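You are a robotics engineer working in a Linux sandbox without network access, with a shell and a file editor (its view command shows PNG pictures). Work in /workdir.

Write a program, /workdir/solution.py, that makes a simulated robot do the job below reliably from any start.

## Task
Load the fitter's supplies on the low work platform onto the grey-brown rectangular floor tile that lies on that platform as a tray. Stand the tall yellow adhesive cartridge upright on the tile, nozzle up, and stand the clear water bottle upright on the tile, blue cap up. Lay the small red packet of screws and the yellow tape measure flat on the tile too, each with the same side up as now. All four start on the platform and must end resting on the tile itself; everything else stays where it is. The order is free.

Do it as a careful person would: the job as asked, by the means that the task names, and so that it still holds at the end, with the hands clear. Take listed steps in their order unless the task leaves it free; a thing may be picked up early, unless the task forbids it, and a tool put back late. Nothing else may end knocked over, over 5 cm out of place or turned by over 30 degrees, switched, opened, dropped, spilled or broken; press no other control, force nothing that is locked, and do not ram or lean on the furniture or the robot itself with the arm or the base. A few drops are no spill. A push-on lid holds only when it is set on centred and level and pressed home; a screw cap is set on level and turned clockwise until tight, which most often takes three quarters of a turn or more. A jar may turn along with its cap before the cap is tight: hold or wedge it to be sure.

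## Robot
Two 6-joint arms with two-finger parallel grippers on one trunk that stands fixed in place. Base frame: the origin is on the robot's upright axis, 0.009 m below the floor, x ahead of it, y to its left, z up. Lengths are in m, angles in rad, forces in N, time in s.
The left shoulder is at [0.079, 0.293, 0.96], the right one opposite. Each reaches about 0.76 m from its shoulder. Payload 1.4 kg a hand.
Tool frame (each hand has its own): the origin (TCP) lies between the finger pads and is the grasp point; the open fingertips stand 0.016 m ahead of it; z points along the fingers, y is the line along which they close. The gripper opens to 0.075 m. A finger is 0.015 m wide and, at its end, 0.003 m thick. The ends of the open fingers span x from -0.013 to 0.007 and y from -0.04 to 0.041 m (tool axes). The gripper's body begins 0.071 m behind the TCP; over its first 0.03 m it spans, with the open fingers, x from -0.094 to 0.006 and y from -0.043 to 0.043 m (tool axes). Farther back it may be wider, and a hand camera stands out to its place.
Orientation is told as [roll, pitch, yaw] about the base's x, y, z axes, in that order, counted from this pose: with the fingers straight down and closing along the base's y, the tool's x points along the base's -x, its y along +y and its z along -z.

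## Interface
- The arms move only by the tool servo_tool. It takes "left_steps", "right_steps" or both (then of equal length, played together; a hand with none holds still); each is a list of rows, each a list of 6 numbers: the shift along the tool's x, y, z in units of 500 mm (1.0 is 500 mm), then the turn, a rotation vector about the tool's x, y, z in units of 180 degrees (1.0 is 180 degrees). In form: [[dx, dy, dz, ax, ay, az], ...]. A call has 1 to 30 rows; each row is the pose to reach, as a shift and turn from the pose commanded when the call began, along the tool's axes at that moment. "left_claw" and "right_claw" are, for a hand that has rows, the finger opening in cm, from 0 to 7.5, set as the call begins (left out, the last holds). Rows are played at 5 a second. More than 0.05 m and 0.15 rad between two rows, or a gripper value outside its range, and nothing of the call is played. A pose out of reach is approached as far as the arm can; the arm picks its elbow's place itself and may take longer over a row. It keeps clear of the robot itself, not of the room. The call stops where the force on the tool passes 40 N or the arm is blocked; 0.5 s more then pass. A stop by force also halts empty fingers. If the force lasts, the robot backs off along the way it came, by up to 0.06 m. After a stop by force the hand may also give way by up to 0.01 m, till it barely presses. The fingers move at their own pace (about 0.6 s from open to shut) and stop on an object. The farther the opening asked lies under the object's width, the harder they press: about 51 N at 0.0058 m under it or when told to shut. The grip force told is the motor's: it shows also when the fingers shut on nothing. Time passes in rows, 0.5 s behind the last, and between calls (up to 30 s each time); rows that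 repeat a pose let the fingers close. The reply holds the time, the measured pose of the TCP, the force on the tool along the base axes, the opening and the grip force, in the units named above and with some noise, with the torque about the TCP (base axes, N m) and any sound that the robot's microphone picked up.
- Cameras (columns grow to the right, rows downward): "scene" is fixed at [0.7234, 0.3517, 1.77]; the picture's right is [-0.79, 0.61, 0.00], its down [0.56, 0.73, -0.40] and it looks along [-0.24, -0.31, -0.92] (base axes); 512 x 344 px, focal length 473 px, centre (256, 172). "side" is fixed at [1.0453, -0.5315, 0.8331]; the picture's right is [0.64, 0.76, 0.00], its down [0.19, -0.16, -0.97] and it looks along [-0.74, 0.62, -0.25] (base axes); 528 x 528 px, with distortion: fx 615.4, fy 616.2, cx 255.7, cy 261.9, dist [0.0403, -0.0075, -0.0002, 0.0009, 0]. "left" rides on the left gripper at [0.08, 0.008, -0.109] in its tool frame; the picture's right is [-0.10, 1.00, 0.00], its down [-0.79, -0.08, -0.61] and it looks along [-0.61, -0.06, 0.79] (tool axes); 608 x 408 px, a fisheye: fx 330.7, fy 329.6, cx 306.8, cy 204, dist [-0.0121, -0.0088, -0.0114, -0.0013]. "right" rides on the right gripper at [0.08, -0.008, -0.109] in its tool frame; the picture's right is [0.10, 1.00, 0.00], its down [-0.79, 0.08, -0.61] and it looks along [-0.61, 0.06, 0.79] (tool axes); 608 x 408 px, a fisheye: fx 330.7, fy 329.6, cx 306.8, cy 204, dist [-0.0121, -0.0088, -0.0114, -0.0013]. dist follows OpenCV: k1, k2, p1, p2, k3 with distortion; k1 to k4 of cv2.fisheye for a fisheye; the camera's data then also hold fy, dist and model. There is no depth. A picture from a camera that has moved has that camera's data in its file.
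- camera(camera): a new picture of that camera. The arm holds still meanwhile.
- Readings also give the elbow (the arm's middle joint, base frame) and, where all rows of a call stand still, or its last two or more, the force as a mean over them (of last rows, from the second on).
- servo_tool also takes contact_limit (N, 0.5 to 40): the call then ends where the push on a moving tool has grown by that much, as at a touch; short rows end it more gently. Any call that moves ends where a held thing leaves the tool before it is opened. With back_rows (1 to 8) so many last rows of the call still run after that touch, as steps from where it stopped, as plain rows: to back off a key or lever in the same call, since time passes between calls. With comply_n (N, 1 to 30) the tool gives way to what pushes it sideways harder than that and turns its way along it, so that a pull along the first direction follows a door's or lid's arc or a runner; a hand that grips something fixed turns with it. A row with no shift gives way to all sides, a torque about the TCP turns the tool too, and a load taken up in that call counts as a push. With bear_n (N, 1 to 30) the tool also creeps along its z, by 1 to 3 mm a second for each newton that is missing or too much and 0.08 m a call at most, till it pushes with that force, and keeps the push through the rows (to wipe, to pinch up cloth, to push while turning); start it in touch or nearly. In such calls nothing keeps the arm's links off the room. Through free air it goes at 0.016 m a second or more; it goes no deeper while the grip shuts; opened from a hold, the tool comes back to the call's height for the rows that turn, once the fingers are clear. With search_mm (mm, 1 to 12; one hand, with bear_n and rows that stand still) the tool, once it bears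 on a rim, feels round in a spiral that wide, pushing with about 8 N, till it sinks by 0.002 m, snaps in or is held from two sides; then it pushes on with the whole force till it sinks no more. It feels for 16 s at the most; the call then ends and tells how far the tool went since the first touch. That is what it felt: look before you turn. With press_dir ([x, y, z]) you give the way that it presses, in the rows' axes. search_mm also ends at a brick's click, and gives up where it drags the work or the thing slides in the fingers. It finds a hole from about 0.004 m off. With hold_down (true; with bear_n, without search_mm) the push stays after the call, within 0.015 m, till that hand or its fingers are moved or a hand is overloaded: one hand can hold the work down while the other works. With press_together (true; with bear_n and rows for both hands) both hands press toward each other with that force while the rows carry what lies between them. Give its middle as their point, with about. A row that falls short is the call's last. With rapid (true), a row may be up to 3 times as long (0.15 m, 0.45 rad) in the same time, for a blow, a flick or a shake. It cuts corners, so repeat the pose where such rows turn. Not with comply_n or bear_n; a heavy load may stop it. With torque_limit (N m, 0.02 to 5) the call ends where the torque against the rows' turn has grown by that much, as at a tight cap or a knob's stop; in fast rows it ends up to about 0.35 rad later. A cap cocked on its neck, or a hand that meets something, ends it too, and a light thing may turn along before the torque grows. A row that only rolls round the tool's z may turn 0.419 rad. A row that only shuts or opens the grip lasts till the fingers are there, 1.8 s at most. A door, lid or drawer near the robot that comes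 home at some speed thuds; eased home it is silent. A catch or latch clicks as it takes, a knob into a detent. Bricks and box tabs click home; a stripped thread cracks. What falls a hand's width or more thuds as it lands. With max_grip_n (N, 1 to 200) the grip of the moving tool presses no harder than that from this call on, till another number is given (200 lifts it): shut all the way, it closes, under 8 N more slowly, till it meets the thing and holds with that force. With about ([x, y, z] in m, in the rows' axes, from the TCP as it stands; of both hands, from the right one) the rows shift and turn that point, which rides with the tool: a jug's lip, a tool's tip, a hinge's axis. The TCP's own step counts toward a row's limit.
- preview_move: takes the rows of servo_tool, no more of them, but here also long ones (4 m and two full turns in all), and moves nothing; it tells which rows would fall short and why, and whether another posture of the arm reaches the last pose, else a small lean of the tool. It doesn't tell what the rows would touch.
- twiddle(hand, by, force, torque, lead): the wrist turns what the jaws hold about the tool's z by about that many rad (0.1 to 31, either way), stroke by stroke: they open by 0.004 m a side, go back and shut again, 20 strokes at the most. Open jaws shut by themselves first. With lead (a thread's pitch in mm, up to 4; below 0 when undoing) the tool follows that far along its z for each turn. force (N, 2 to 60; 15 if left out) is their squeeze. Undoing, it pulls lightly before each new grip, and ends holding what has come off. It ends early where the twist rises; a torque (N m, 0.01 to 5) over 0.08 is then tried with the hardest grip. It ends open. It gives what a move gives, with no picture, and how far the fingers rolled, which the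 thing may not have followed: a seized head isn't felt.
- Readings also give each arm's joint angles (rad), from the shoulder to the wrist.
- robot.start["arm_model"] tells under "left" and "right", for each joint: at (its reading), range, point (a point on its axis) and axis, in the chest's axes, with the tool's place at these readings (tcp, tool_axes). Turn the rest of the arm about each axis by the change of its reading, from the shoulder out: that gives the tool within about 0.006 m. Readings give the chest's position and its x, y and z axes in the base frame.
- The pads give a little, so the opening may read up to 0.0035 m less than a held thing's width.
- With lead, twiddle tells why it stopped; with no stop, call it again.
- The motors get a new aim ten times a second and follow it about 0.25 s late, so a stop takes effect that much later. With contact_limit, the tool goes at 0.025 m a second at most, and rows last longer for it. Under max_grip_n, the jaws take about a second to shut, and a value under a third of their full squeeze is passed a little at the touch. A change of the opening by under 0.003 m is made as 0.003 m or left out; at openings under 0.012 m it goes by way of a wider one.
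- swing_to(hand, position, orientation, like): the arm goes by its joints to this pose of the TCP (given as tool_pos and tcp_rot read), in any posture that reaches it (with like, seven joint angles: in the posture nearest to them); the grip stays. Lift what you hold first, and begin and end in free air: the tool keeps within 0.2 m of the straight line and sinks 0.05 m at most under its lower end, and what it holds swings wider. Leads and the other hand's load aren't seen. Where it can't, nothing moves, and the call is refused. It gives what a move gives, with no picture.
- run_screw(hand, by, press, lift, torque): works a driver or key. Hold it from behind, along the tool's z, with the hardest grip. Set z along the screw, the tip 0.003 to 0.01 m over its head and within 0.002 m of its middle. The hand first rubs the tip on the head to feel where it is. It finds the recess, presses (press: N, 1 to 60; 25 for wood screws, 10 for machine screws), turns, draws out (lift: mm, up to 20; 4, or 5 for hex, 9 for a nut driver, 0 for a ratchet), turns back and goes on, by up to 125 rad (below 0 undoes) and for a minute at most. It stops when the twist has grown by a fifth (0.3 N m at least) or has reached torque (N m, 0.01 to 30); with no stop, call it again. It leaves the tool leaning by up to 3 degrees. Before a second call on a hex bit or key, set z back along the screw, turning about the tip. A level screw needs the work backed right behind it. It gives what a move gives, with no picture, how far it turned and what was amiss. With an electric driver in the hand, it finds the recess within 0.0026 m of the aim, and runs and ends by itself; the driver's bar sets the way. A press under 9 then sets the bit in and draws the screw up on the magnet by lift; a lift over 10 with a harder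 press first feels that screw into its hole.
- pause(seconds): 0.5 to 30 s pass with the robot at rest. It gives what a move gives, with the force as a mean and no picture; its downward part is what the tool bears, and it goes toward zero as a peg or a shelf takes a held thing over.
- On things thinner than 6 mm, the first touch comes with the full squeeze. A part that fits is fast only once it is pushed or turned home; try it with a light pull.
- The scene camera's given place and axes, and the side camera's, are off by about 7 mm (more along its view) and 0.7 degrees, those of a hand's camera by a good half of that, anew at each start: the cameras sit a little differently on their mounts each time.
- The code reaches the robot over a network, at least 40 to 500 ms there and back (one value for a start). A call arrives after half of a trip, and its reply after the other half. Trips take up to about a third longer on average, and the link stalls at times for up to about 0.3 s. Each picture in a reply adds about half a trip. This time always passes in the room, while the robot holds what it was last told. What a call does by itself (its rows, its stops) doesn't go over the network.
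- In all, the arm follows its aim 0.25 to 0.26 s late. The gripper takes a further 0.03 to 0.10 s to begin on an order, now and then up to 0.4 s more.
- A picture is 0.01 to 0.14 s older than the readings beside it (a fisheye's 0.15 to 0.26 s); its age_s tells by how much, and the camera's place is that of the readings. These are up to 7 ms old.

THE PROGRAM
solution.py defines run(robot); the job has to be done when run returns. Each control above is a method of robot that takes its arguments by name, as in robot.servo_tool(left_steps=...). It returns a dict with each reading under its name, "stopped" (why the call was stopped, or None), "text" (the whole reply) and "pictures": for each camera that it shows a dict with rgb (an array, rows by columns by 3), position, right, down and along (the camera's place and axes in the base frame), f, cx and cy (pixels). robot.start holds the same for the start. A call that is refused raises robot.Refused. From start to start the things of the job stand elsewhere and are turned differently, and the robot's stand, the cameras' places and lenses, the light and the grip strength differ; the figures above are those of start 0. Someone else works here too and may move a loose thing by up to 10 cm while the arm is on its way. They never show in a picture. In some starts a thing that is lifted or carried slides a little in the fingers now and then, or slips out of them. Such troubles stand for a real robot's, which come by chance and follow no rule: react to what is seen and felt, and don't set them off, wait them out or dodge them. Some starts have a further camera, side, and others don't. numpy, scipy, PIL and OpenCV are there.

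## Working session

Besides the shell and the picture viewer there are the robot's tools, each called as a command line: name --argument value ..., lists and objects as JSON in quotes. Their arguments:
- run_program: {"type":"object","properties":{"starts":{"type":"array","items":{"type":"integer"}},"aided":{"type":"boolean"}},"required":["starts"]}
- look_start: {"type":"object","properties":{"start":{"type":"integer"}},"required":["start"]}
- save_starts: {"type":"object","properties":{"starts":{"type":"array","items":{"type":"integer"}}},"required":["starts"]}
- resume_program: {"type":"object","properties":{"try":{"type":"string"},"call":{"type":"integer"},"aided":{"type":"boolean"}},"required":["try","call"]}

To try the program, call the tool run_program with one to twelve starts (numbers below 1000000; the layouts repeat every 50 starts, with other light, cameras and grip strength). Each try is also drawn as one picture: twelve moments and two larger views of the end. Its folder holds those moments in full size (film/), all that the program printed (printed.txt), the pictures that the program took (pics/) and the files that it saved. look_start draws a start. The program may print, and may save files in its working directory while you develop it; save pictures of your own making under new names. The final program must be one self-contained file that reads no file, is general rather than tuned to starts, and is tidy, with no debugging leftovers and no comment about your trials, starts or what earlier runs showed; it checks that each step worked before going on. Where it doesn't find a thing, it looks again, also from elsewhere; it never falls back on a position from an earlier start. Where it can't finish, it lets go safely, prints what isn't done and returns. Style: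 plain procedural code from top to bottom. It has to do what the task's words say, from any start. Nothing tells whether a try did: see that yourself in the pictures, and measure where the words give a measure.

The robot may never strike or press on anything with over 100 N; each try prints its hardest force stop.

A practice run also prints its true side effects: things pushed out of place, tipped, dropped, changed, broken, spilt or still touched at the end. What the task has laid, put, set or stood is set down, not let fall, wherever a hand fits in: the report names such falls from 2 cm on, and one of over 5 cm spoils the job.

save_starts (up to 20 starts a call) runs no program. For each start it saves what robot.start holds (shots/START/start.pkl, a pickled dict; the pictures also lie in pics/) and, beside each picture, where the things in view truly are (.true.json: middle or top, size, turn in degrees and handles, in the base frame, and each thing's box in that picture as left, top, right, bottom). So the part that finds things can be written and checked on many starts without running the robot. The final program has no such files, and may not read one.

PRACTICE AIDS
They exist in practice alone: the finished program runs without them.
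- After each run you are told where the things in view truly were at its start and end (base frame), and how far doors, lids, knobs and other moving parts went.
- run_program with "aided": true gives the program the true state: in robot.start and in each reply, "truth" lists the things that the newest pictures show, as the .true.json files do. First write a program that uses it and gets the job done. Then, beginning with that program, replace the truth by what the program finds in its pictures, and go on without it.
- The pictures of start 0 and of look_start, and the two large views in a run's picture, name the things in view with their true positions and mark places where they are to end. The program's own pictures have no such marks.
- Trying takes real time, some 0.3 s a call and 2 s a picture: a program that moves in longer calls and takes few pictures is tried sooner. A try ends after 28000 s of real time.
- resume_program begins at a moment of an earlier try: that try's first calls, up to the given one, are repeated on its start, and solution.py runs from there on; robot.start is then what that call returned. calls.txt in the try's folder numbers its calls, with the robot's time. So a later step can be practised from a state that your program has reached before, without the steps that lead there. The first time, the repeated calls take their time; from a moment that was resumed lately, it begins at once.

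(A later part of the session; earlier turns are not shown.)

View /workdir/v/p.png

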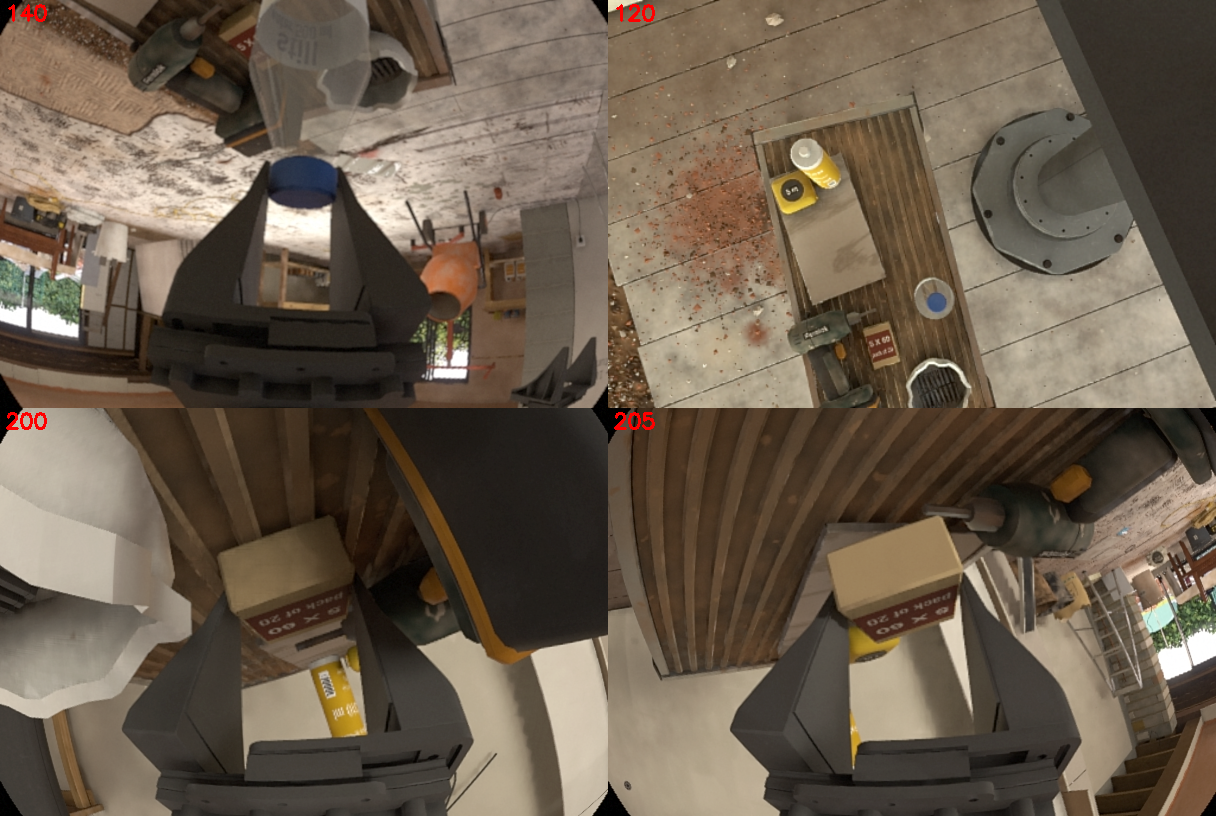

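```bash
cd /workdir && wc -l src/*.py && cat src/a_base.py src/b_vision.py
```

```text
  192 src/a_base.py
  222 src/b_vision.py
  101 src/c_find.py
  331 src/d_world.py
  277 src/e_plan.py
  147 src/f_move.py
  240 src/g_task.py
 1510 total
"""Load the cartridge, the bottle, the screw packet and the tape measure onto the tile.

The program surveys the platform with the scene camera and both hand cameras, which also
calibrates the arms. Then it takes one thing after the other: it plans a grasp and a free
place, closes in under the hand camera, carries the thing low and sets it down by touch.
Poses are 4 x 4 matrices in the base frame; lengths are in metres.
"""
import itertools

import cv2
import numpy as np
from scipy import ndimage
from scipy.spatial import cKDTree
from scipy.spatial.transform import Rotation

HANDS = ("right", "left")
SIDE = {"left": 1.0, "right": -1.0}
THINGS = ("tape", "cartridge", "bottle", "packet")
TALL = ("cartridge", "bottle")

# Sizes along each thing's own x, y and z; its origin is the middle of its underside.
SIZE = {
    "deck": (0.300, 0.600, 0.0),
    "tile": (0.150, 0.260, 0.008),
    "tape": (0.069, 0.069, 0.036),
    "packet": (0.075, 0.050, 0.026),
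    "cartridge": (0.047, 0.047, 0.230),
    "bottle": (0.062, 0.062, 0.220),
}
WEIGHT = {"tape": 2.4, "packet": 1.4, "cartridge": 4.2, "bottle": 5.2}  # N
# Heights and radii of the round things.
PROFILE = {
    "cartridge": ([0.0, 0.215, 0.216, 0.230], [0.0235, 0.0235, 0.008, 0.008]),
    "bottle": ([0.0, 0.152, 0.200, 0.220], [0.031, 0.031, 0.015, 0.015]),
}
# The part of the room in which the platform is sought: x range, y range and rough height.
WORK_X, WORK_Y, WORK_Z = (0.18, 0.82), (-0.52, 0.54), 0.50

FINGERS_DOWN = np.diag([-1.0, 1.0, -1.0])
FULL_OPENING = 0.075
# A finger's outline as its hand camera sees it: tool x, distance outside the pad, tool z.
FINGER_OUTLINE = np.array([
    [-0.0344, 0.0, -0.0238], [-0.0229, 0.0, -0.0054], [-0.0092, 0.0, 0.0120],
    [-0.0027, 0.0, 0.0158], [0.0060, 0.0, 0.0131], [0.0060, 0.0021, 0.0132],
    [0.0060, 0.0068, -0.0131], [0.0060, 0.0102, -0.0216], [0.0060, 0.0162, -0.0356],
    [0.0060, 0.0217, -0.0491], [0.0060, 0.0229, -0.0539], [0.0060, 0.0225, -0.0678]])


# ---------------------------------------------------------------- geometry

def frame(position, axes=np.eye(3)):
    pose = np.eye(4)
    pose[:3, :3], pose[:3, 3] = axes, position
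    return pose


def turn(vector):
    return cv2.Rodrigues(np.array(vector, float))[0]


def upright(position, yaw=0.0):
    return frame(position, turn([0, 0, yaw]))


def yaw_of(pose):
    """Heading of a thing or a tool, told by its y axis."""
    return np.arctan2(-pose[0, 1], pose[1, 1])


def apply(pose, points):
    return np.asarray(points, float) @ pose[:3, :3].T + pose[:3, 3]


def nudge(pose, change):
    """Shift a pose by change[:3] and turn it about its own origin by change[3:], in base axes."""
    return frame(pose[:3, 3] + change[:3], turn(change[3:]) @ pose[:3, :3])


def shifted(pose, shift):
    return frame(pose[:3, 3] + shift, pose[:3, :3])


def difference(start, end):
    """The change that nudges start into end."""
    twist = Rotation.from_matrix(end[:3, :3] @ start[:3, :3].T).as_rotvec()
    return np.r_[end[:3, 3] - start[:3, 3], twist]


def ramp(value, low, high):
    return np.clip((value - low) / (high - low), 0, 1)


def grid(*ranges):
    return np.stack(np.meshgrid(*ranges, indexing="ij"), -1)


def arc(radius, height, angles):
    angles = np.asarray(angles, float)
    return np.c_[radius * np.cos(angles), radius * np.sin(angles), np.full(len(angles), height)]


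def circle(radius, height, count=36):
    return arc(radius, height, np.arange(count) * 2 * np.pi / count)


def corners(length, width, *heights):
    return grid([-length / 2, length / 2], [-width / 2, width / 2], heights).reshape(-1, 3)


def rounded_block(side, height):
    """Surface points of a square block with well rounded edges (a superellipsoid)."""
    ring = circle(1.0, 0.0, 40)
    ring /= np.sum(abs(ring) ** 6.9, 1, keepdims=True) ** (1 / 6.9)
    section = arc(1.0, 0.0, np.linspace(-1.15, 1.15, 9))
    section /= np.sum(abs(section) ** 4.4, 1, keepdims=True) ** (1 / 4.4)
    return np.vstack([ring * out * side / 2 + [0, 0, (1 + up) * height / 2] for out, up, _ in section])


def tool_pose(position, yaw, tilt, lean=0.0):
    """Fingers down, tilted forward by tilt, leant sideways by lean and headed along yaw."""
    return frame(position, turn([0, 0, yaw]) @ turn([lean, 0, 0]) @ turn([0, -tilt, 0]) @ FINGERS_DOWN)


def between(start, end, shares):
    change = difference(start, end)
    return [nudge(start, change * share) for share in shares]


def outside(pose, size, points):
    """How far points lie outside a rectangle, seen from above (negative inside)."""
    local = apply(np.linalg.inv(pose), points)[..., :2]
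    return (abs(local) - np.array(size[:2]) / 2).max(-1)


# ---------------------------------------------------------------- arm kinematics

ARM_BASE = np.array([0.06, 0.30, 0.96])
SHOULDER_OUT, UPPER_ARM, FOREARM, FOREARM_BEND, WRIST_LINK = 0.02, 0.264, 0.2522, 0.2402, 0.074
WRIST_IN_TOOL = np.array([-0.044, 0.0, -0.1663])
HAND_MIDDLE = np.array([-0.035, 0.0, -0.10])
JOINT_SAG = np.array([0.0, 0.032, -0.015, 0.06, 0.23, 0.0])  # rad for each metre that the hand overhangs a joint


def bearing(hand, position):
    """Direction from an arm's base to a place."""
    return np.arctan2(position[1] - SIDE[hand] * ARM_BASE[1], position[0] - ARM_BASE[0])


def posture(hand, tools):
    """Joint places and axes for one or many tool poses, and how far inside its reach the arm is."""
    base = ARM_BASE * [1, SIDE[hand], 1]
    up = np.array([0.0, 0.0, 1.0])
    along = tools[..., :3, 2]
    wrist = tools[..., :3, 3] + tools[..., :3, :3] @ WRIST_IN_TOOL
    out = (wrist - base) * [1, 1, 0]
    out = out / np.linalg.norm(out, axis=-1, keepdims=True)
    across = np.cross(up, out)
    pitch = np.arctan2(-along[..., 2], np.sum(along * out, -1))
    link = out * np.cos(pitch)[..., None] - up * np.sin(pitch)[..., None]
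    shoulder, knuckle = base + SHOULDER_OUT * out, wrist - WRIST_LINK * link
    span = np.linalg.norm(knuckle - shoulder, axis=-1)
    dip = np.arctan2(shoulder[..., 2] - knuckle[..., 2], np.sum((knuckle - shoulder) * out, -1))
    excess = UPPER_ARM ** 2 - FOREARM ** 2
    upper = dip - np.arccos(np.clip((span ** 2 + excess) / (2 * span * UPPER_ARM), -1, 1))
    fore = dip + np.arccos(np.clip((span ** 2 - excess) / (2 * span * FOREARM), -1, 1))
    elbow = shoulder + UPPER_ARM * (out * np.cos(upper)[..., None] - up * np.sin(upper)[..., None])
    swivel = np.cross(link, across)
    roll = np.arccos(np.clip(-np.sum(swivel * tools[..., :3, 0], -1), -1, 1))
    spare_angle = np.min([0.489 - upper, 1.536 - abs(pitch - fore - FOREARM_BEND), 2.059 - roll,
                          3.054 - FOREARM_BEND - fore + upper], axis=0)
    return {"points": [base, shoulder, elbow, knuckle, wrist, wrist],
            "axes": [up, across, across, across, swivel, along],
            "spare": np.minimum(UPPER_ARM + FOREARM - span, 0.1 * spare_angle)}


def jacobian(hand, tool):
    """How the tool's pose changes with the angle of each joint."""
    arm = posture(hand, tool)
    return np.transpose([np.r_[np.cross(axis, tool[:3, 3] - point), axis]
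                         for point, axis in zip(arm["points"], arm["axes"])])


def error_basis(hand, tool, backlash):
    """How the tool's pose changes with an offset in each joint, the joints' sag, the first joint's play, and a shift
    and a turn of the whole arm; backlash tells, from -1 to 1, on which side of its play the first joint is."""
    joints = jacobian(hand, tool)
    overhang = -(joints[:3].T + np.cross(joints[3:].T, tool[:3, :3] @ HAND_MIDDLE))[:, 2]
    whole = np.eye(6)
    whole[:3, 3:] = np.cross(np.eye(3), tool[:3, 3] - [0.41, 0.30 * SIDE[hand], 0.70]).T
    return np.c_[joints, joints @ (JOINT_SAG * overhang), -joints[:, 0] * backlash, whole]


# ---------------------------------------------------------------- pictures

def camera_pose(picture):
    axes = np.transpose([picture["right"], picture["down"], picture["along"]])
    return frame(picture["position"], Rotation.from_matrix(axes).as_matrix())


def white_balance(picture):
    """Channel gains that bring the room's near-grey surfaces to one tint in every camera."""
    rgb = picture["rgb"].reshape(-1, 3).astype(float) + 1
    grey = rgb[(rgb.max(1) < 1.4 * rgb.min(1)) & (rgb.min(1) > 55) & (rgb.max(1) < 240)]
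    if len(grey) < 1000:
        return np.ones(3)
    return np.clip([1.08, 1.0, 0.93] / np.median(grey / grey[:, 1:2], axis=0), 0.8, 1.25)


def make_view(picture, gains):
    """A picture with, for each colour, a membership map and a contrast map for finding edges."""
    rgb = (picture["rgb"] * gains).astype(np.float32)
    r, g, b = cv2.split(cv2.GaussianBlur(rgb, (0, 0), 0.8) + 3)
    green, blue = g / r, b / g
    yellow = ramp(green - blue, 0.17, 0.30) * ramp(green, 0.60, 0.68) * ramp(blue, 0.70, 0.58)
    grey = ramp(b / r, 0.56, 0.70)
    colours = {
        "yellow": (yellow, g - 1.2 * b),
        "disc": (1 - yellow, 1.2 * b - g),
        "red": (ramp(green, 0.60, 0.48) * ramp(blue - green, 0.08, 0.20), r - 1.6 * g),
        "blue": (ramp(b / r, 1.35, 1.9) * ramp(b - r, 8, 20), b - r),
        "grey": (grey * ramp(g, 30, 45), b),
        "wood": ((1 - grey) * ramp(green, 0.92, 0.84), r - b),
        "dark": (ramp(r, 110, 70), -80 * np.log(r + 60)),
    }
    return {"pose": camera_pose(picture), "colours": colours, "light": g,
            "focal": np.array([picture["f"], picture.get("fy", picture["f"])]),
            "centre": np.array([picture["cx"], picture["cy"]]) - 0.5,
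            "fisheye": picture.get("model") == "fisheye", "dist": picture.get("dist", [0, 0]),
            "open": np.pad(np.ones(np.subtract(g.shape, 4), np.float32), 2), "edges": {}}


def project(view, points, camera=None):
    camera = view["pose"] if camera is None else camera
    local = (points - camera[:3, 3]) @ camera[:3, :3]
    off_axis = np.hypot(local[..., 0], local[..., 1]) + 1e-12
    if view["fisheye"]:
        radius, terms = np.minimum(np.arctan2(off_axis, local[..., 2]), 1.35), view["dist"][:4]
    else:
        radius, terms = np.minimum(off_axis / np.maximum(local[..., 2], 1e-6), 1.5), view["dist"][:2]
    radius = radius * (1 + sum(k * radius ** (2 * i + 2) for i, k in enumerate(terms)))
    return local[..., :2] * (radius / off_axis)[..., None] * view["focal"] + view["centre"]


def sample(image, pixels):
    return ndimage.map_coordinates(image, [pixels[..., 1], pixels[..., 0]], order=1, mode="nearest")


def finger_outlines(opening):
    finger = FINGER_OUTLINE + [0, opening / 2, 0]
    return [finger, finger * [1, -1, 1]]


def mask_hand(view, tool, opening):
    """Mark what the hand's own fingers and body cover in its camera's picture."""
    covered = np.zeros(view["open"].shape, np.uint8)
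    for finger in finger_outlines(opening):
        outline = np.vstack([finger, finger[-1] - [0.09, 0, 0], finger[0] - [0.05, 0, 0.03]])
        cv2.fillPoly(covered, [project(view, apply(tool, outline)).round().astype(np.int32)], 1)
    covered[int(project(view, apply(tool, [0.006, 0, -0.056]))[1]):] = 1
    view["open"] = view["open"] * (1 - cv2.dilate(covered, np.ones((7, 7), np.uint8)))


def mask_arm(view, hand, tool):
    """Mark what an arm covers in another camera's picture."""
    chain = [*posture(hand, tool)["points"], *apply(tool, [[0.07, 0, -0.12], [-0.05, 0, -0.08], [0, 0, -0.02]])]
    covered = np.zeros(view["open"].shape, np.uint8)
    for point in np.vstack([np.linspace(start, end, 8) for start, end in zip(chain, chain[1:])]):
        ray = point - view["pose"][:3, 3]
        if ray @ view["pose"][:3, 2] > 0.2 * np.linalg.norm(ray):
            radius = int(0.065 * view["focal"][0] / np.linalg.norm(ray))
            cv2.circle(covered, project(view, point).astype(int).tolist(), radius, 1, -1)
    view["open"] = view["open"] * (1 - covered)


# ---------------------------------------------------------------- outlines and fitting

# Convex parts whose silhouettes are traced: colour and corner points.
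PARTS = {
    "tile": [("grey", corners(*SIZE["tile"][:2], 0.0065, SIZE["tile"][2]))],
    "tape": [("yellow", rounded_block(0.070, 0.0364)), ("disc", circle(0.0215, 0.036))],
    "packet": [("red", corners(0.049, 0.045, 0.026))],
    "bottle": [("blue", np.vstack([circle(0.0147, 0.2075), circle(0.0147, 0.220)]))],
}
SLEEVE = (0.0243, 0.010, 0.2044)  # the cartridge's yellow sleeve: radius, lower and upper end


def silhouette(vertices, eye):
    """The closed outline of a convex body as seen from eye."""
    rays = vertices - eye
    rays /= np.linalg.norm(rays, axis=1, keepdims=True)
    axes = np.linalg.svd(rays.mean(0)[None])[2]
    flat = rays @ axes[1:].T / np.maximum(abs(rays @ axes[0]), 0.02)[:, None]
    order = cv2.convexHull((1000 * flat).astype(np.float32), returnPoints=False)[:, 0]
    return vertices[np.r_[order, order[0]]]


def outlines(name, eye):
    """Colour and outline of each traced part of a thing; eye is in the thing's frame."""
    if name == "fingers":
        return [("dark", finger) for finger in finger_outlines(FULL_OPENING)]
    if name != "cartridge":
        return [(colour, silhouette(vertices, eye)) for colour, vertices in PARTS[name]]
    radius, low, high = SLEEVE
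    half = np.arccos(min(radius / np.hypot(eye[0], eye[1]), 0.99))
    angles = np.arctan2(eye[1], eye[0]) + np.linspace(-half, half, 13)
    lower = arc(radius, low, angles)
    return [("yellow", np.vstack([lower, arc(radius, high, angles[::-1]), lower[:1]]))]


def hidden(eye, points, others):
    """Which points lie behind one of the tall things, seen from eye."""
    covered = np.zeros(points.shape[:-1], bool)
    for name in TALL:
        if name in others:
            to_thing = np.linalg.inv(others[name])
            start = apply(to_thing, points)
            ray = apply(to_thing, eye) - start
            ends = (np.array([0, SIZE[name][2]]) - start[..., 2:]) / (ray[..., 2:] + 1e-9)
            first, last = np.maximum(ends.min(-1), 0), np.minimum(ends.max(-1), 1)
            nearest = -np.sum(start[..., :2] * ray[..., :2], -1) / (np.sum(ray[..., :2] ** 2, -1) + 1e-12)
            passing = start + np.clip(nearest, first, last)[..., None] * ray
            radius = np.interp(passing[..., 2], *PROFILE[name]) + 0.003
            covered |= (first < last) & (np.hypot(passing[..., 0], passing[..., 1]) < radius)
    return covered


def trace(view, name, pose, reach, others):
    """Seek a thing's edges within reach pixels of where the pose puts them.

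    Gives, for each edge found, the model point, the pixel and the edge's normal; and how many
    outline points were in sight, of how many in all.
    """
    eye = view["pose"][:3, 3]
    others = {other: place for other, place in others.items() if other != name}
    offsets = np.arange(-reach - 2, reach + 2.1, 0.5)
    found, in_sight, total = [], 0, 0
    for colour, outline in outlines(name, apply(np.linalg.inv(pose), eye)):
        drawn = project(view, apply(pose, outline))
        run = np.r_[0, np.cumsum(np.linalg.norm(np.diff(drawn, axis=0), axis=1) + 1e-6)]
        count = int(np.clip(run[-1] / 3, 16, 90))
        stations = (np.arange(count) + 0.5) * run[-1] / count
        model, ahead = (np.transpose([np.interp(at, run, column) for column in outline.T])
                        for at in (stations, stations + 0.01 * run[-1] / count))
        pixels = project(view, apply(pose, model))
        normals = (project(view, apply(pose, ahead)) - pixels)[:, ::-1] * [1, -1]
        normals *= np.sign(cv2.contourArea(pixels.astype(np.float32), oriented=True))
        normals /= np.linalg.norm(normals, axis=1, keepdims=True) + 1e-12
        lines = pixels[:, None] + offsets[:, None] * normals[:, None]
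        member, contrast = (sample(image, lines) for image in view["colours"][colour])
        unmasked = sample(view["open"], lines) > 0.99
        step = contrast[:, 2:-6] - contrast[:, 6:-2]
        merit = step * (0.1 + member[:, :-8]) * unmasked[:, :-8] * unmasked[:, 8:]
        if colour not in ("grey", "dark"):
            merit = merit * (1.3 - member[:, 8:])
        rows, best = np.arange(count), merit.argmax(1)
        around = np.clip(best[:, None] + np.arange(-3, 4), 0, step.shape[1] - 1)
        weight = np.maximum(step[rows[:, None], around], 1e-3) ** 4
        offset = np.sum(weight * offsets[4:-4][around], 1) / weight.sum(1)
        middle = len(offsets) // 2
        visible = unmasked[:, middle - 4] & unmasked[:, middle + 4] & ~hidden(eye, apply(pose, model), others)
        good = visible & (merit[rows, best] > 2.5) & (member[rows, best] > 0.3)
        found.append(np.c_[model, pixels + offset[:, None] * normals, normals][good])
        in_sight, total = in_sight + visible.sum(), total + count
    return np.vstack(found), in_sight, total


def misfit(view, edges, pose, camera=None):
    """Distance in pixels of each traced edge from the model's outline."""
    return np.sum((project(view, apply(pose, edges[:, :3]), camera) - edges[:, 3:5]) * edges[:, 5:], 1)


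def solve(terms, values, mean, information, scale):
    """Two steps of robust least squares with a Gaussian prior; gives the values and their information.

    Each term is a residual function and the indices of the values that it takes; scale is the size
    of a good residual.
    """
    for _ in range(2):
        normal, gradient = information.copy(), information @ (values - mean)
        for function, indices in terms:
            residual = function(values[indices])
            slopes = np.array([function(values[indices] + 1e-6 * unit) - residual
                               for unit in np.eye(len(indices))]) / 1e-6
            weighted = slopes / (4 * scale ** 2 * (1 + (residual / (2 * scale)) ** 2) ** 2)
            normal[np.ix_(indices, indices)] += weighted @ slopes.T
            gradient[indices] += weighted @ residual
        values = values - np.linalg.solve(normal, gradient)
    return values, normal


def fit(views, name, guess, spread, slack, others):
    """Fit a thing's pose to its edges, from a guess that is within about slack metres of it.

    Gives the pose, the share of the outline in sight that matches, and how much of it is in sight.
    """
    information = np.diag(1 / np.square(spread))
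    change, pose = np.zeros(6), guess
    for share in (1.0, 0.7, 0.4, 0.2, 0.0):
        terms, reaches = [], []
        for view in views:
            distance = np.linalg.norm(view["pose"][:3, 3] - apply(pose, [0, 0, SIZE.get(name, [0] * 3)[2] / 2]))
            reaches.append(round(np.clip(share * slack * view["focal"][0] / distance, 3, 30)))
            edges = trace(view, name, pose, reaches[-1], others)[0]
            terms.append((lambda c, v=view, e=edges: misfit(v, e, nudge(guess, c)), np.arange(6)))
        change = solve(terms, change, 0.0, information, max(reaches) / 4)[0]
        pose = nudge(guess, change)
    matched, in_sight, shown = 0, 0, 0.0
    for view in views:
        edges, seen, total = trace(view, name, pose, 4, others)
        matched += np.sum(abs(misfit(view, edges, pose)) < 2.0)
        in_sight, shown = in_sight + seen, shown + seen / total
    return pose, matched / max(in_sight, 1), shown
```

```bash
cd /workdir && cat src/c_find.py src/d_world.py
```

```text
# ---------------------------------------------------------------- finding things

def find_rectangle(view, size, height, colour, surround, patch=None, near=None):
    """Where a level rectangle of one colour has another around it, and how clearly.

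    The tile's pose may be given as patch: its area then counts as having the colour. With near, only
    places around that pose count.
    """
    cell = 0.005
    cells = grid(np.arange(*WORK_X, cell), np.arange(*WORK_Y, cell), [height + size[2]])[:, :, 0]
    pixels = project(view, cells)
    inner, outer = ((sample(view["colours"][name][0], pixels) - 0.5) * sample(view["open"], pixels)
                    for name in (colour, surround))
    if patch is not None:
        inner[outside(patch, SIZE["tile"], cells) < -0.02] = 0.5
    steps = np.arange(-int(np.hypot(*size[:2]) / 2 / cell) - 5, int(np.hypot(*size[:2]) / 2 / cell) + 6)
    offsets = grid(steps * cell, steps * cell, [0.0])[:, :, 0]
    best, best_score = None, -np.inf
    for yaw in np.radians(np.arange(-90, 90, 2)):
        edge = outside(upright([0, 0, 0], yaw), size, offsets)
        zones = ((inner / 2, edge < -0.02), (inner / 2, abs(edge + 0.011) < 0.009), (outer, abs(edge - 0.011) < 0.009))
        score = sum(cv2.filter2D(image, -1, (zone / zone.sum()).astype(np.float32), borderType=cv2.BORDER_CONSTANT)
                    for image, zone in zones)
        if near is not None:
            score[np.linalg.norm(cells - near[:3, 3], axis=-1) > 0.13] = -1
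        if score.max() > best_score:
            best, best_score = upright([*cells.reshape(-1, 3)[score.argmax(), :2], height], yaw), score.max()
    return best, best_score


def standing_spread(name):
    """How far a fit may move a standing thing, as a change for nudge."""
    return [0.02, 0.02, 0.004, 1e-5, 1e-5, 1e-5 if name in TALL else 0.5]


def marks(name):
    """Points on a standing thing, each set with the colour that it has to show."""
    if name == "tape":
        return [("yellow", circle(0.027, 0.034, 10)), ("disc", circle(0.013, 0.036, 6))]
    if name == "packet":
        return [("red", np.vstack([circle(0.018, 0.026, 10), circle(0.008, 0.026, 4)]))]
    if name == "bottle":
        return [("blue", circle(0.009, 0.214, 6))]
    return [("yellow", np.vstack([circle(0.018, height, 5) for height in (0.02, 0.06, 0.10, 0.14, 0.17)]))]


def presence(views, name, places, others):
    """How well, from 0 to 1, the pictures show a thing's colours at one or many places."""
    score = 1.0
    for colour, points in marks(name):
        points = places[..., None, :] + points
        agreed, seen = 0.0, 0.0
        for view in views:
            pixels = project(view, points)
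            in_sight = sample(view["open"], pixels) * ~hidden(view["pose"][:3, 3], points, others)
            agreed = agreed + np.mean(in_sight * sample(view["colours"][colour][0], pixels), -1)
            seen = seen + np.mean(in_sight, -1)
        score = score * agreed / (seen + 0.15)
    return score


def candidates(views, name, places, others):
    """The few free places of a grid where the pictures show the thing's colours best."""
    score = ndimage.gaussian_filter(presence(views, name, places, others), 0.7)
    peaks = (score == ndimage.maximum_filter(score, 9)) & (score > 0.2)
    for other in set(others) & set(THINGS):
        peaks &= np.linalg.norm(places - others[other][:3, 3], axis=-1) > 0.4 * (SIZE[name][1] + SIZE[other][1])
    return places[peaks][np.argsort(-score[peaks])[:3]]


def card_beside_label(views, pose):
    """How much brighter it is at the ends of the packet's label than at its sides."""
    strips = grid([-0.033, -0.030, 0.030, 0.033], np.linspace(-0.018, 0.018, 7), [0.026]).reshape(2, -1, 3)
    total = 0.0
    for view in views:
        ends, sides = (project(view, apply(pose, points)) for points in (strips, strips[..., [1, 0, 2]]))
        if min(sample(view["open"], pixels).mean() for pixels in (ends, sides)) > 0.7:
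            ends, sides = (np.median(sample(view["light"], pixels), 1).min() for pixels in (ends, sides))
            total += np.log(ends / sides)
    return total


def find_thing(views, name, height, others, near=None, radius=0.14):
    """A standing thing's pose, sought over the whole platform or around near; None if it isn't seen."""
    others = {other: place for other, place in others.items() if other != name}
    ranges = (WORK_X, WORK_Y) if near is None else [(at - radius, at + radius) for at in near[:2, 3]]
    places = grid(*(np.arange(*limits, 0.004) for limits in ranges), [height])[:, :, 0]
    spread = standing_spread(name)
    best_match, best = 0.55, None
    for place in candidates(views, name, places, others):
        for yaw in [0.0] if name in TALL else np.radians([0, 30, 60]):
            pose, match, shown = fit(views, name, upright(place, yaw), spread, 0.010, others)
            if match > best_match and shown > 0.4 and abs(pose[2, 3] - height) < 0.025:
                best_match, best = match, pose
        if best_match > 0.8:
            break
    if best is not None and name == "packet" and card_beside_label(views, best) < 0:
        best = fit(views, name, nudge(best, [0, 0, 0, 0, 0, np.pi / 2]), spread, 0.003, others)[0]
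    return best


# What a hand camera sees of a held thing: the colour, its distance from the thing's axis and the heights around it.
HELD_FACE = {"tape": ("yellow", 0.028, -0.008, 0.050), "packet": ("red", 0.015, 0.012, 0.042),
             "cartridge": ("yellow", 0.024, 0.150, 0.220), "bottle": ("blue", 0.010, 0.195, 0.235)}


def colour_profile(view, name, hold, drops):
    """A held thing's colour from bottom to top, as sampled if it had slid down by each of these drops."""
    colour, radius, low, high = HELD_FACE[name]
    eye = hold @ view["mount"]
    face = grid([radius], np.linspace(-0.008, 0.008, 9), np.arange(low, high, 0.0005))
    face = apply(upright([0, 0, 0], np.arctan2(eye[1, 3], eye[0, 3])), face) - np.outer(drops, [0, 0, 1])[:, None, None]
    profile = sample(view["colours"][colour][0], project(view, face, eye)).mean(1)
    profile -= profile.mean(1, keepdims=True)
    return profile / (np.linalg.norm(profile, axis=1, keepdims=True) + 0.02)


def slide(first, latest, name, hold):
    """How far a held thing has slid down between two views of the hand camera; None if they don't tell."""
    drops = np.arange(-0.004, 0.050 if name == "cartridge" else 0.022, 0.001)
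    likeness = colour_profile(latest, name, hold, drops) @ colour_profile(first, name, hold, [0.0])[0]
    return drops[likeness.argmax()] if likeness.max() > 0.7 else None


# ---------------------------------------------------------------- what is known of the world

# One vector with its covariance holds the deck's height, each thing's x, y, height over the deck
# and yaw, each arm's errors (see error_basis) and the error of the scene camera's pose.
PARTS_OF_STATE = {"height": 1, "tile": 4, **dict.fromkeys(THINGS, 4), "right": 14, "left": 14, "scene": 6}
STATE_SIZE = sum(PARTS_OF_STATE.values())
INDEX = dict(zip(PARTS_OF_STATE, np.split(np.arange(STATE_SIZE), np.cumsum(list(PARTS_OF_STATE.values())))))
HAND_PLAY = [0.001] * 3 + [0.005] * 3  # what is left of a hand's error from picture to picture
BACKLASH = 0.0025  # rad that an arm's first joint turns to either side before the arm follows


def read_tool(reading, hand):
    axes = Rotation.from_euler("xyz", reading[f"{hand}_tcp_rot"]).as_matrix() @ FINGERS_DOWN
    return frame(reading[f"{hand}_tool_pos"], axes)


def set_state(world, key, values, covariance):
    index = INDEX[key]
    world["state"][index] = values
    world["covariance"][index], world["covariance"][:, index] = 0.0, 0.0
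    world["covariance"][np.ix_(index, index)] = covariance


def arm_prior(hand):
    """Mean and covariance of an arm's errors: large in angle, but small at the fingertips in front of the arm."""
    places = grid([0.32, 0.50], np.multiply([0.14, 0.46], SIDE[hand]), [0.66, 0.80]).reshape(-1, 3)
    effects = np.vstack([error_basis(hand, tool_pose(place, 0.0, 0.0), 0.0)[:3] for place in places])
    mixing = np.eye(14)
    mixing[8:, :8] = -np.linalg.lstsq(effects[:, 8:], effects[:, :8], rcond=None)[0]
    spread = mixing * np.r_[0.01, 0.009, 0.014, 0.05, 0.035, 0.07, 0.3, 0.0008, [0.002] * 3, [0.004] * 3]
    return mixing[:, 6:8] @ [1.0, BACKLASH], spread @ spread.T


def new_world(start):
    world = {"reading": start, "state": np.zeros(STATE_SIZE), "covariance": np.eye(STATE_SIZE),
             "poses": {}, "views": [], "tried": [], "mount": {}, "given_mount": {},
             "drag": dict.fromkeys(HANDS, np.zeros(6)), "load": dict.fromkeys(HANDS, 0.0),
             "backlash": dict.fromkeys(HANDS, 0.0), "lost_reach": dict.fromkeys(HANDS, 0.0),
             "gains": {camera: white_balance(start["pictures"][camera]) for camera in ("scene", *HANDS)}}
    set_state(world, "height", WORK_Z, 0.02 ** 2)
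    set_state(world, "scene", 0.0, np.diag(np.square([0.006, 0.006, 0.012, 0.01, 0.01, 0.01])))
    for hand in HANDS:
        set_state(world, hand, *arm_prior(hand))
        mount = np.linalg.inv(read_tool(start, hand)) @ camera_pose(start["pictures"][hand])
        world["mount"][hand] = world["given_mount"][hand] = mount
    return world


def deck_height(world):
    return world["state"][0]


def tool_error(world, hand, tool):
    return error_basis(hand, tool, world["backlash"][hand]) @ world["state"][INDEX[hand]]


def true_tool(world, hand):
    tool = read_tool(world["reading"], hand)
    return nudge(tool, tool_error(world, hand, tool))


def lost_reach(world, hand):
    """How much of an arm's reach its errors take away."""
    tool = tool_pose([0.55, 0.05 * SIDE[hand], deck_height(world) + 0.05], -0.45 * SIDE[hand], 0.6)
    commanded = nudge(tool, -tool_error(world, hand, tool))
    return max(posture(hand, tool)["spare"] - posture(hand, commanded)["spare"], 0.0)


def spare_reach(world, hand, tools):
    """How far inside its reach an arm is at one or many true tool poses."""
    return posture(hand, np.asarray(tools))["spare"] - world["lost_reach"][hand]


def footprint(name):
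    """Discs that outline a thing seen from above: their middles and their radius."""
    if name in TALL:
        return np.zeros((1, 3)), SIZE[name][0] / 2
    radius = 0.006
    middles = grid(*(np.linspace(radius - side / 2, side / 2 - radius, 4) for side in SIZE[name][:2]), [0.0])
    if name == "tape":  # its hook may stand out at any corner
        middles[::3, ::3] *= 1.13
    return np.delete(middles.reshape(-1, 3), [5, 6, 9, 10], 0), radius


def tile_margins(world, name, pose):
    """How far a thing's outermost and innermost points lie within the tile's edges."""
    middles, radius = footprint(name)
    within = -outside(world["poses"]["tile"], SIZE["tile"], apply(pose, middles))
    return within.min() - radius, within.max() + radius


def set_pose(world, name, pose):
    """Take a thing to be about here, whatever was known of it before."""
    level, doubt = 0.0, 0.0005
    if name != "tile":
        least, most = tile_margins(world, name, pose)
        if least > -0.008:
            level = SIZE["tile"][2]
        elif most > 0.0:
            level, doubt = SIZE["tile"][2] / 2, 0.005
    world["poses"][name] = upright([*pose[:2, 3], deck_height(world) + level], yaw_of(pose))
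    set_state(world, name, [*pose[:2, 3], level, yaw_of(pose)],
              np.diag(np.square([0.03, 0.03, doubt, 1e-4 if name in TALL else 0.2])))


def view_pose(view, errors, play):
    if view["camera"] == "scene":
        return nudge(view["given"], errors)
    return nudge(view["tool"], view["basis"] @ errors + play) @ view["mount"]


def take_view(robot, world, camera):
    view = make_view(robot.camera(camera=camera)["pictures"][camera], world["gains"][camera])
    view.update(camera=camera, given=view["pose"])
    if camera in HANDS:
        tool = view["given"] @ np.linalg.inv(world["given_mount"][camera])
        view.update(tool=tool, basis=error_basis(camera, tool, world["backlash"][camera]), mount=world["mount"][camera])
    view["pose"] = view_pose(view, world["state"][INDEX[camera]], 0.0)
    if camera in HANDS:
        mask_hand(view, view["pose"] @ np.linalg.inv(view["mount"]), world["reading"][f"{camera}_grip_width"])
    for hand in HANDS:
        if hand != camera:
            mask_arm(view, hand, true_tool(world, hand))
    return view


def adjust(world, views, names, reaches, keep=True):
    """Fit the things' places and the cameras' errors together to the edges in these views.

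    A view's "seen" may hold, in its camera's frame, where it was found to show a thing: the first
    edges are sought there. With keep, the state's covariance takes in what the views tell.
    """
    size = STATE_SIZE + 6 * len(views)
    mean = np.r_[world["state"], np.zeros(6 * len(views))]
    information = np.diag(np.r_[np.zeros(STATE_SIZE), 1 / np.square(HAND_PLAY * len(views))])
    drift = np.zeros(STATE_SIZE)
    for name in names:
        drift[INDEX[name][:2]] = 0.0005 ** 2
    information[:STATE_SIZE, :STATE_SIZE] = np.linalg.inv(world["covariance"] + np.diag(drift))
    plays = np.arange(STATE_SIZE, size).reshape(-1, 6)
    placing = np.concatenate([INDEX[key] for key in ("height", *names)])

    def places(part):
        return {name: upright([x, y, part[0] + level], yaw)
                for name, (x, y, level, yaw) in zip(names, part[1:len(placing)].reshape(-1, 4))}

    def residuals(part, view, edges):
        camera = view_pose(view, part[len(placing):-6], part[-6:])
        return np.concatenate([misfit(view, edges[name], pose, camera) for name, pose in places(part).items()])

    values = mean
    for reach in reaches:
        terms = []
        for view, play in zip(views, plays):
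            seen = view.pop("seen", {})
            edges = {name: trace(view, name, view["pose"] @ seen[name] if name in seen else world["poses"][name],
                                 4 if name in seen else reach, world["poses"])[0] for name in names}
            terms.append((lambda part, v=view, e=edges: residuals(part, v, e),
                          np.r_[placing, INDEX[view["camera"]], play]))
        values, normal = solve(terms, values, mean, information, reach / 4)
        world["poses"].update(places(values[placing]))
        for view, play in zip(views, plays):
            view["pose"] = view_pose(view, values[INDEX[view["camera"]]], values[play])
    world["state"] = values[:STATE_SIZE].copy()
    if keep:
        world["covariance"] = np.linalg.inv(normal)[:STATE_SIZE, :STATE_SIZE]


def calibrate_mount(world, hand, view):
    """Learn where a hand's camera really sits from the outline of its open fingers."""
    view["open"] = np.ones_like(view["open"])
    tool = view["pose"] @ np.linalg.inv(view["mount"])
    tool, match, _ = fit([view], "fingers", tool, [0.004] * 6, 0.010, {})
    if match > 0.6:
        world["mount"][hand] = np.linalg.inv(tool) @ view["pose"]
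    return match > 0.6


def find_tile(world, view):
    pose, score = find_rectangle(view, SIZE["tile"], deck_height(world), "grey", "wood", near=world["poses"].get("tile"))
    pose, match, _ = fit([view], "tile", pose, [0.03, 0.03, 0.02, 0.05, 0.05, 0.1], 0.015, world["poses"])
    return pose if score > 0.4 and match > 0.45 else None


def calibrate(world, views):
    """Bring the first views into agreement, by the tile and then by all the things."""
    usable = []
    for view in views:
        tile = find_tile(world, view)
        if tile is not None:
            view["seen"] = {"tile": np.linalg.inv(view["pose"]) @ tile}
            usable.append(view)
    if len({view["camera"] for view in usable}) < 3:
        return False
    adjust(world, usable, ["tile"], (100, 16, 10, 6, 4), keep=False)
    for view in views:
        if not any(view is other for other in usable):
            view["pose"] = view_pose(view, world["state"][INDEX[view["camera"]]], 0.0)
    for reaches in ((8, 6, 4), (5, 3, 3)):
        for name in ("bottle", "cartridge", "tape", "packet"):
            pose = find_thing(views, name, deck_height(world), world["poses"])
            if pose is not None:
                set_pose(world, name, pose)
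        adjust(world, views, list(world["poses"]), reaches, keep=reaches[-1] == 3)
    world["views"] = [{**view, "things": dict(world["poses"])} for view in views]
    return True


def displacement(name, before, after):
    """The shift and the turn between two poses of a thing, less what its symmetry hides."""
    change = difference(before, after)
    period = np.pi / 2 if name == "tape" else np.pi
    return change[:3], 0.0 if name in TALL else (change[5] + period / 2) % period - period / 2


def looks_moved(view, name, expected, pose):
    """Whether a pose found in one view is farther from the expected one than that view's errors explain."""
    shift, twist = displacement(name, expected, pose)
    sight = apply(expected, [0, 0, SIZE[name][2]]) - view["pose"][:3, 3]
    across = np.linalg.norm(np.cross(shift, sight)) / np.linalg.norm(sight)
    return max(across, 0.3 * np.linalg.norm(shift), 0.8 * SIZE[name][0] * abs(twist)) > 0.008


def share_in_sight(view, name, pose, others):
    """How much of a thing's outline a view can show; none if it meets the coloured face at too flat an angle."""
    sight = view["pose"][:3, 3] - apply(pose, [0, 0, SIZE[name][2]])
    steepness = sight[2] / np.linalg.norm(sight)
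    if (name == "cartridge" and steepness > 0.985) or (name == "packet" and steepness < 0.25):
        return 0.0
    _, in_sight, total = trace(view, name, pose, 3, others)
    return in_sight / total


def track(world, view, name):
    """Where a view shows a known thing, or None. A thing that has moved is followed, one that is gone forgotten."""
    poses, expected = world["poses"], world["poses"][name]
    share = share_in_sight(view, name, expected, poses)
    if share < 0.25:
        return None
    pose, match, _ = fit([view], name, expected, standing_spread(name), 0.009, poses)
    if match > (0.4 if name == "tile" else 0.6) and not looks_moved(view, name, expected, pose):
        return pose
    if name == "tile":
        pose = find_tile(world, view) if view["camera"] == "scene" else None
    else:
        pose = find_thing([view], name, deck_height(world) + 0.003, poses, near=expected)
    if pose is None:
        if name != "tile" and share > 0.6 and match < 0.35 and presence([view], name, expected[:3, 3], {}) < 0.1:
            del poses[name]
        return None
    pose = upright(pose[:3, 3], yaw_of(expected) + displacement(name, expected, pose)[1])
    if looks_moved(view, name, expected, pose):
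        set_pose(world, name, pose)
    return pose


def update(world, view):
    """Track every known thing in a new view and adjust. Gives the things that it shows, in the camera's frame."""
    found = {}
    for name in ("tile", "bottle", "cartridge", "tape", "packet"):
        pose = track(world, view, name) if name in world["poses"] else None
        if pose is not None:
            found[name] = np.linalg.inv(view["pose"]) @ pose
    if found:
        view["seen"] = dict(found)
        adjust(world, [view], list(found), (16, 5, 3))
    return found


def look(robot, world, camera):
    """Take a picture and learn from it. The view's "shows" holds the things as this camera sees them."""
    view = take_view(robot, world, camera)
    found = update(world, view)
    eye = view_pose(view, world["state"][INDEX[camera]], 0.0)
    view.update(shows={name: eye @ pose for name, pose in found.items()}, things=dict(world["poses"]))
    return view


def clutter(world):
    """Points that fill what else lies on the deck: where no recent view shows the bare deck or tile."""
    cell = 0.005
    sides = [np.arange(0.015 - side / 2, side / 2 - 0.015, cell) for side in SIZE["deck"][:2]]
    levels = np.arange(0.012, 0.08, 0.008)
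    space = apply(world["deck"], grid(*sides, levels))
    points = space[:, :, 1:3]
    suspect, free = np.zeros(points.shape[:-1], bool), np.zeros(points.shape[:-1], bool)
    for view in world["views"]:
        eye, pixels = view["pose"][:3, 3], project(view, points)
        ground = eye + (points - eye) * (eye[2] - deck_height(world)) / (eye[2] - points[..., 2:])
        telling = ((sample(view["open"], pixels) > 0.99) & ~hidden(eye, ground, view["things"])
                   & (outside(world["deck"], SIZE["deck"], ground) < -0.008))
        known = np.max([view["colours"][colour][0] for colour in ("wood", "yellow", "red")], 0)
        plain = ((sample(cv2.GaussianBlur(known, (0, 0), 1.0), pixels) > 0.6)
                 | (outside(world["poses"]["tile"], SIZE["tile"], ground) < 0.010)
                 & (sample(view["colours"]["grey"][0], pixels) > 0.2))
        free |= telling & plain
        suspect |= telling & ~plain
    for name, pose in world["poses"].items():
        free |= outside(pose, SIZE[name], points) < 0.004
    labels, _ = ndimage.label((suspect & ~free).any(2))
    taken = (labels > 0) & (np.bincount(labels.ravel())[labels] > 30)
    heights = taken * (0.036 + cell * ndimage.distance_transform_edt(taken))
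    # The driver's bit is too thin to show; it sticks out of the narrow chuck toward the robot.
    narrow = ndimage.binary_erosion(taken & ~ndimage.binary_opening(taken, np.ones((1, 7))), np.ones((3, 2)))
    bit = np.any([ndimage.shift(narrow, (-step, 0), order=0) for step in range(10)], 0)
    return space[levels < np.maximum(heights, 0.032 * bit)[..., None]]
```

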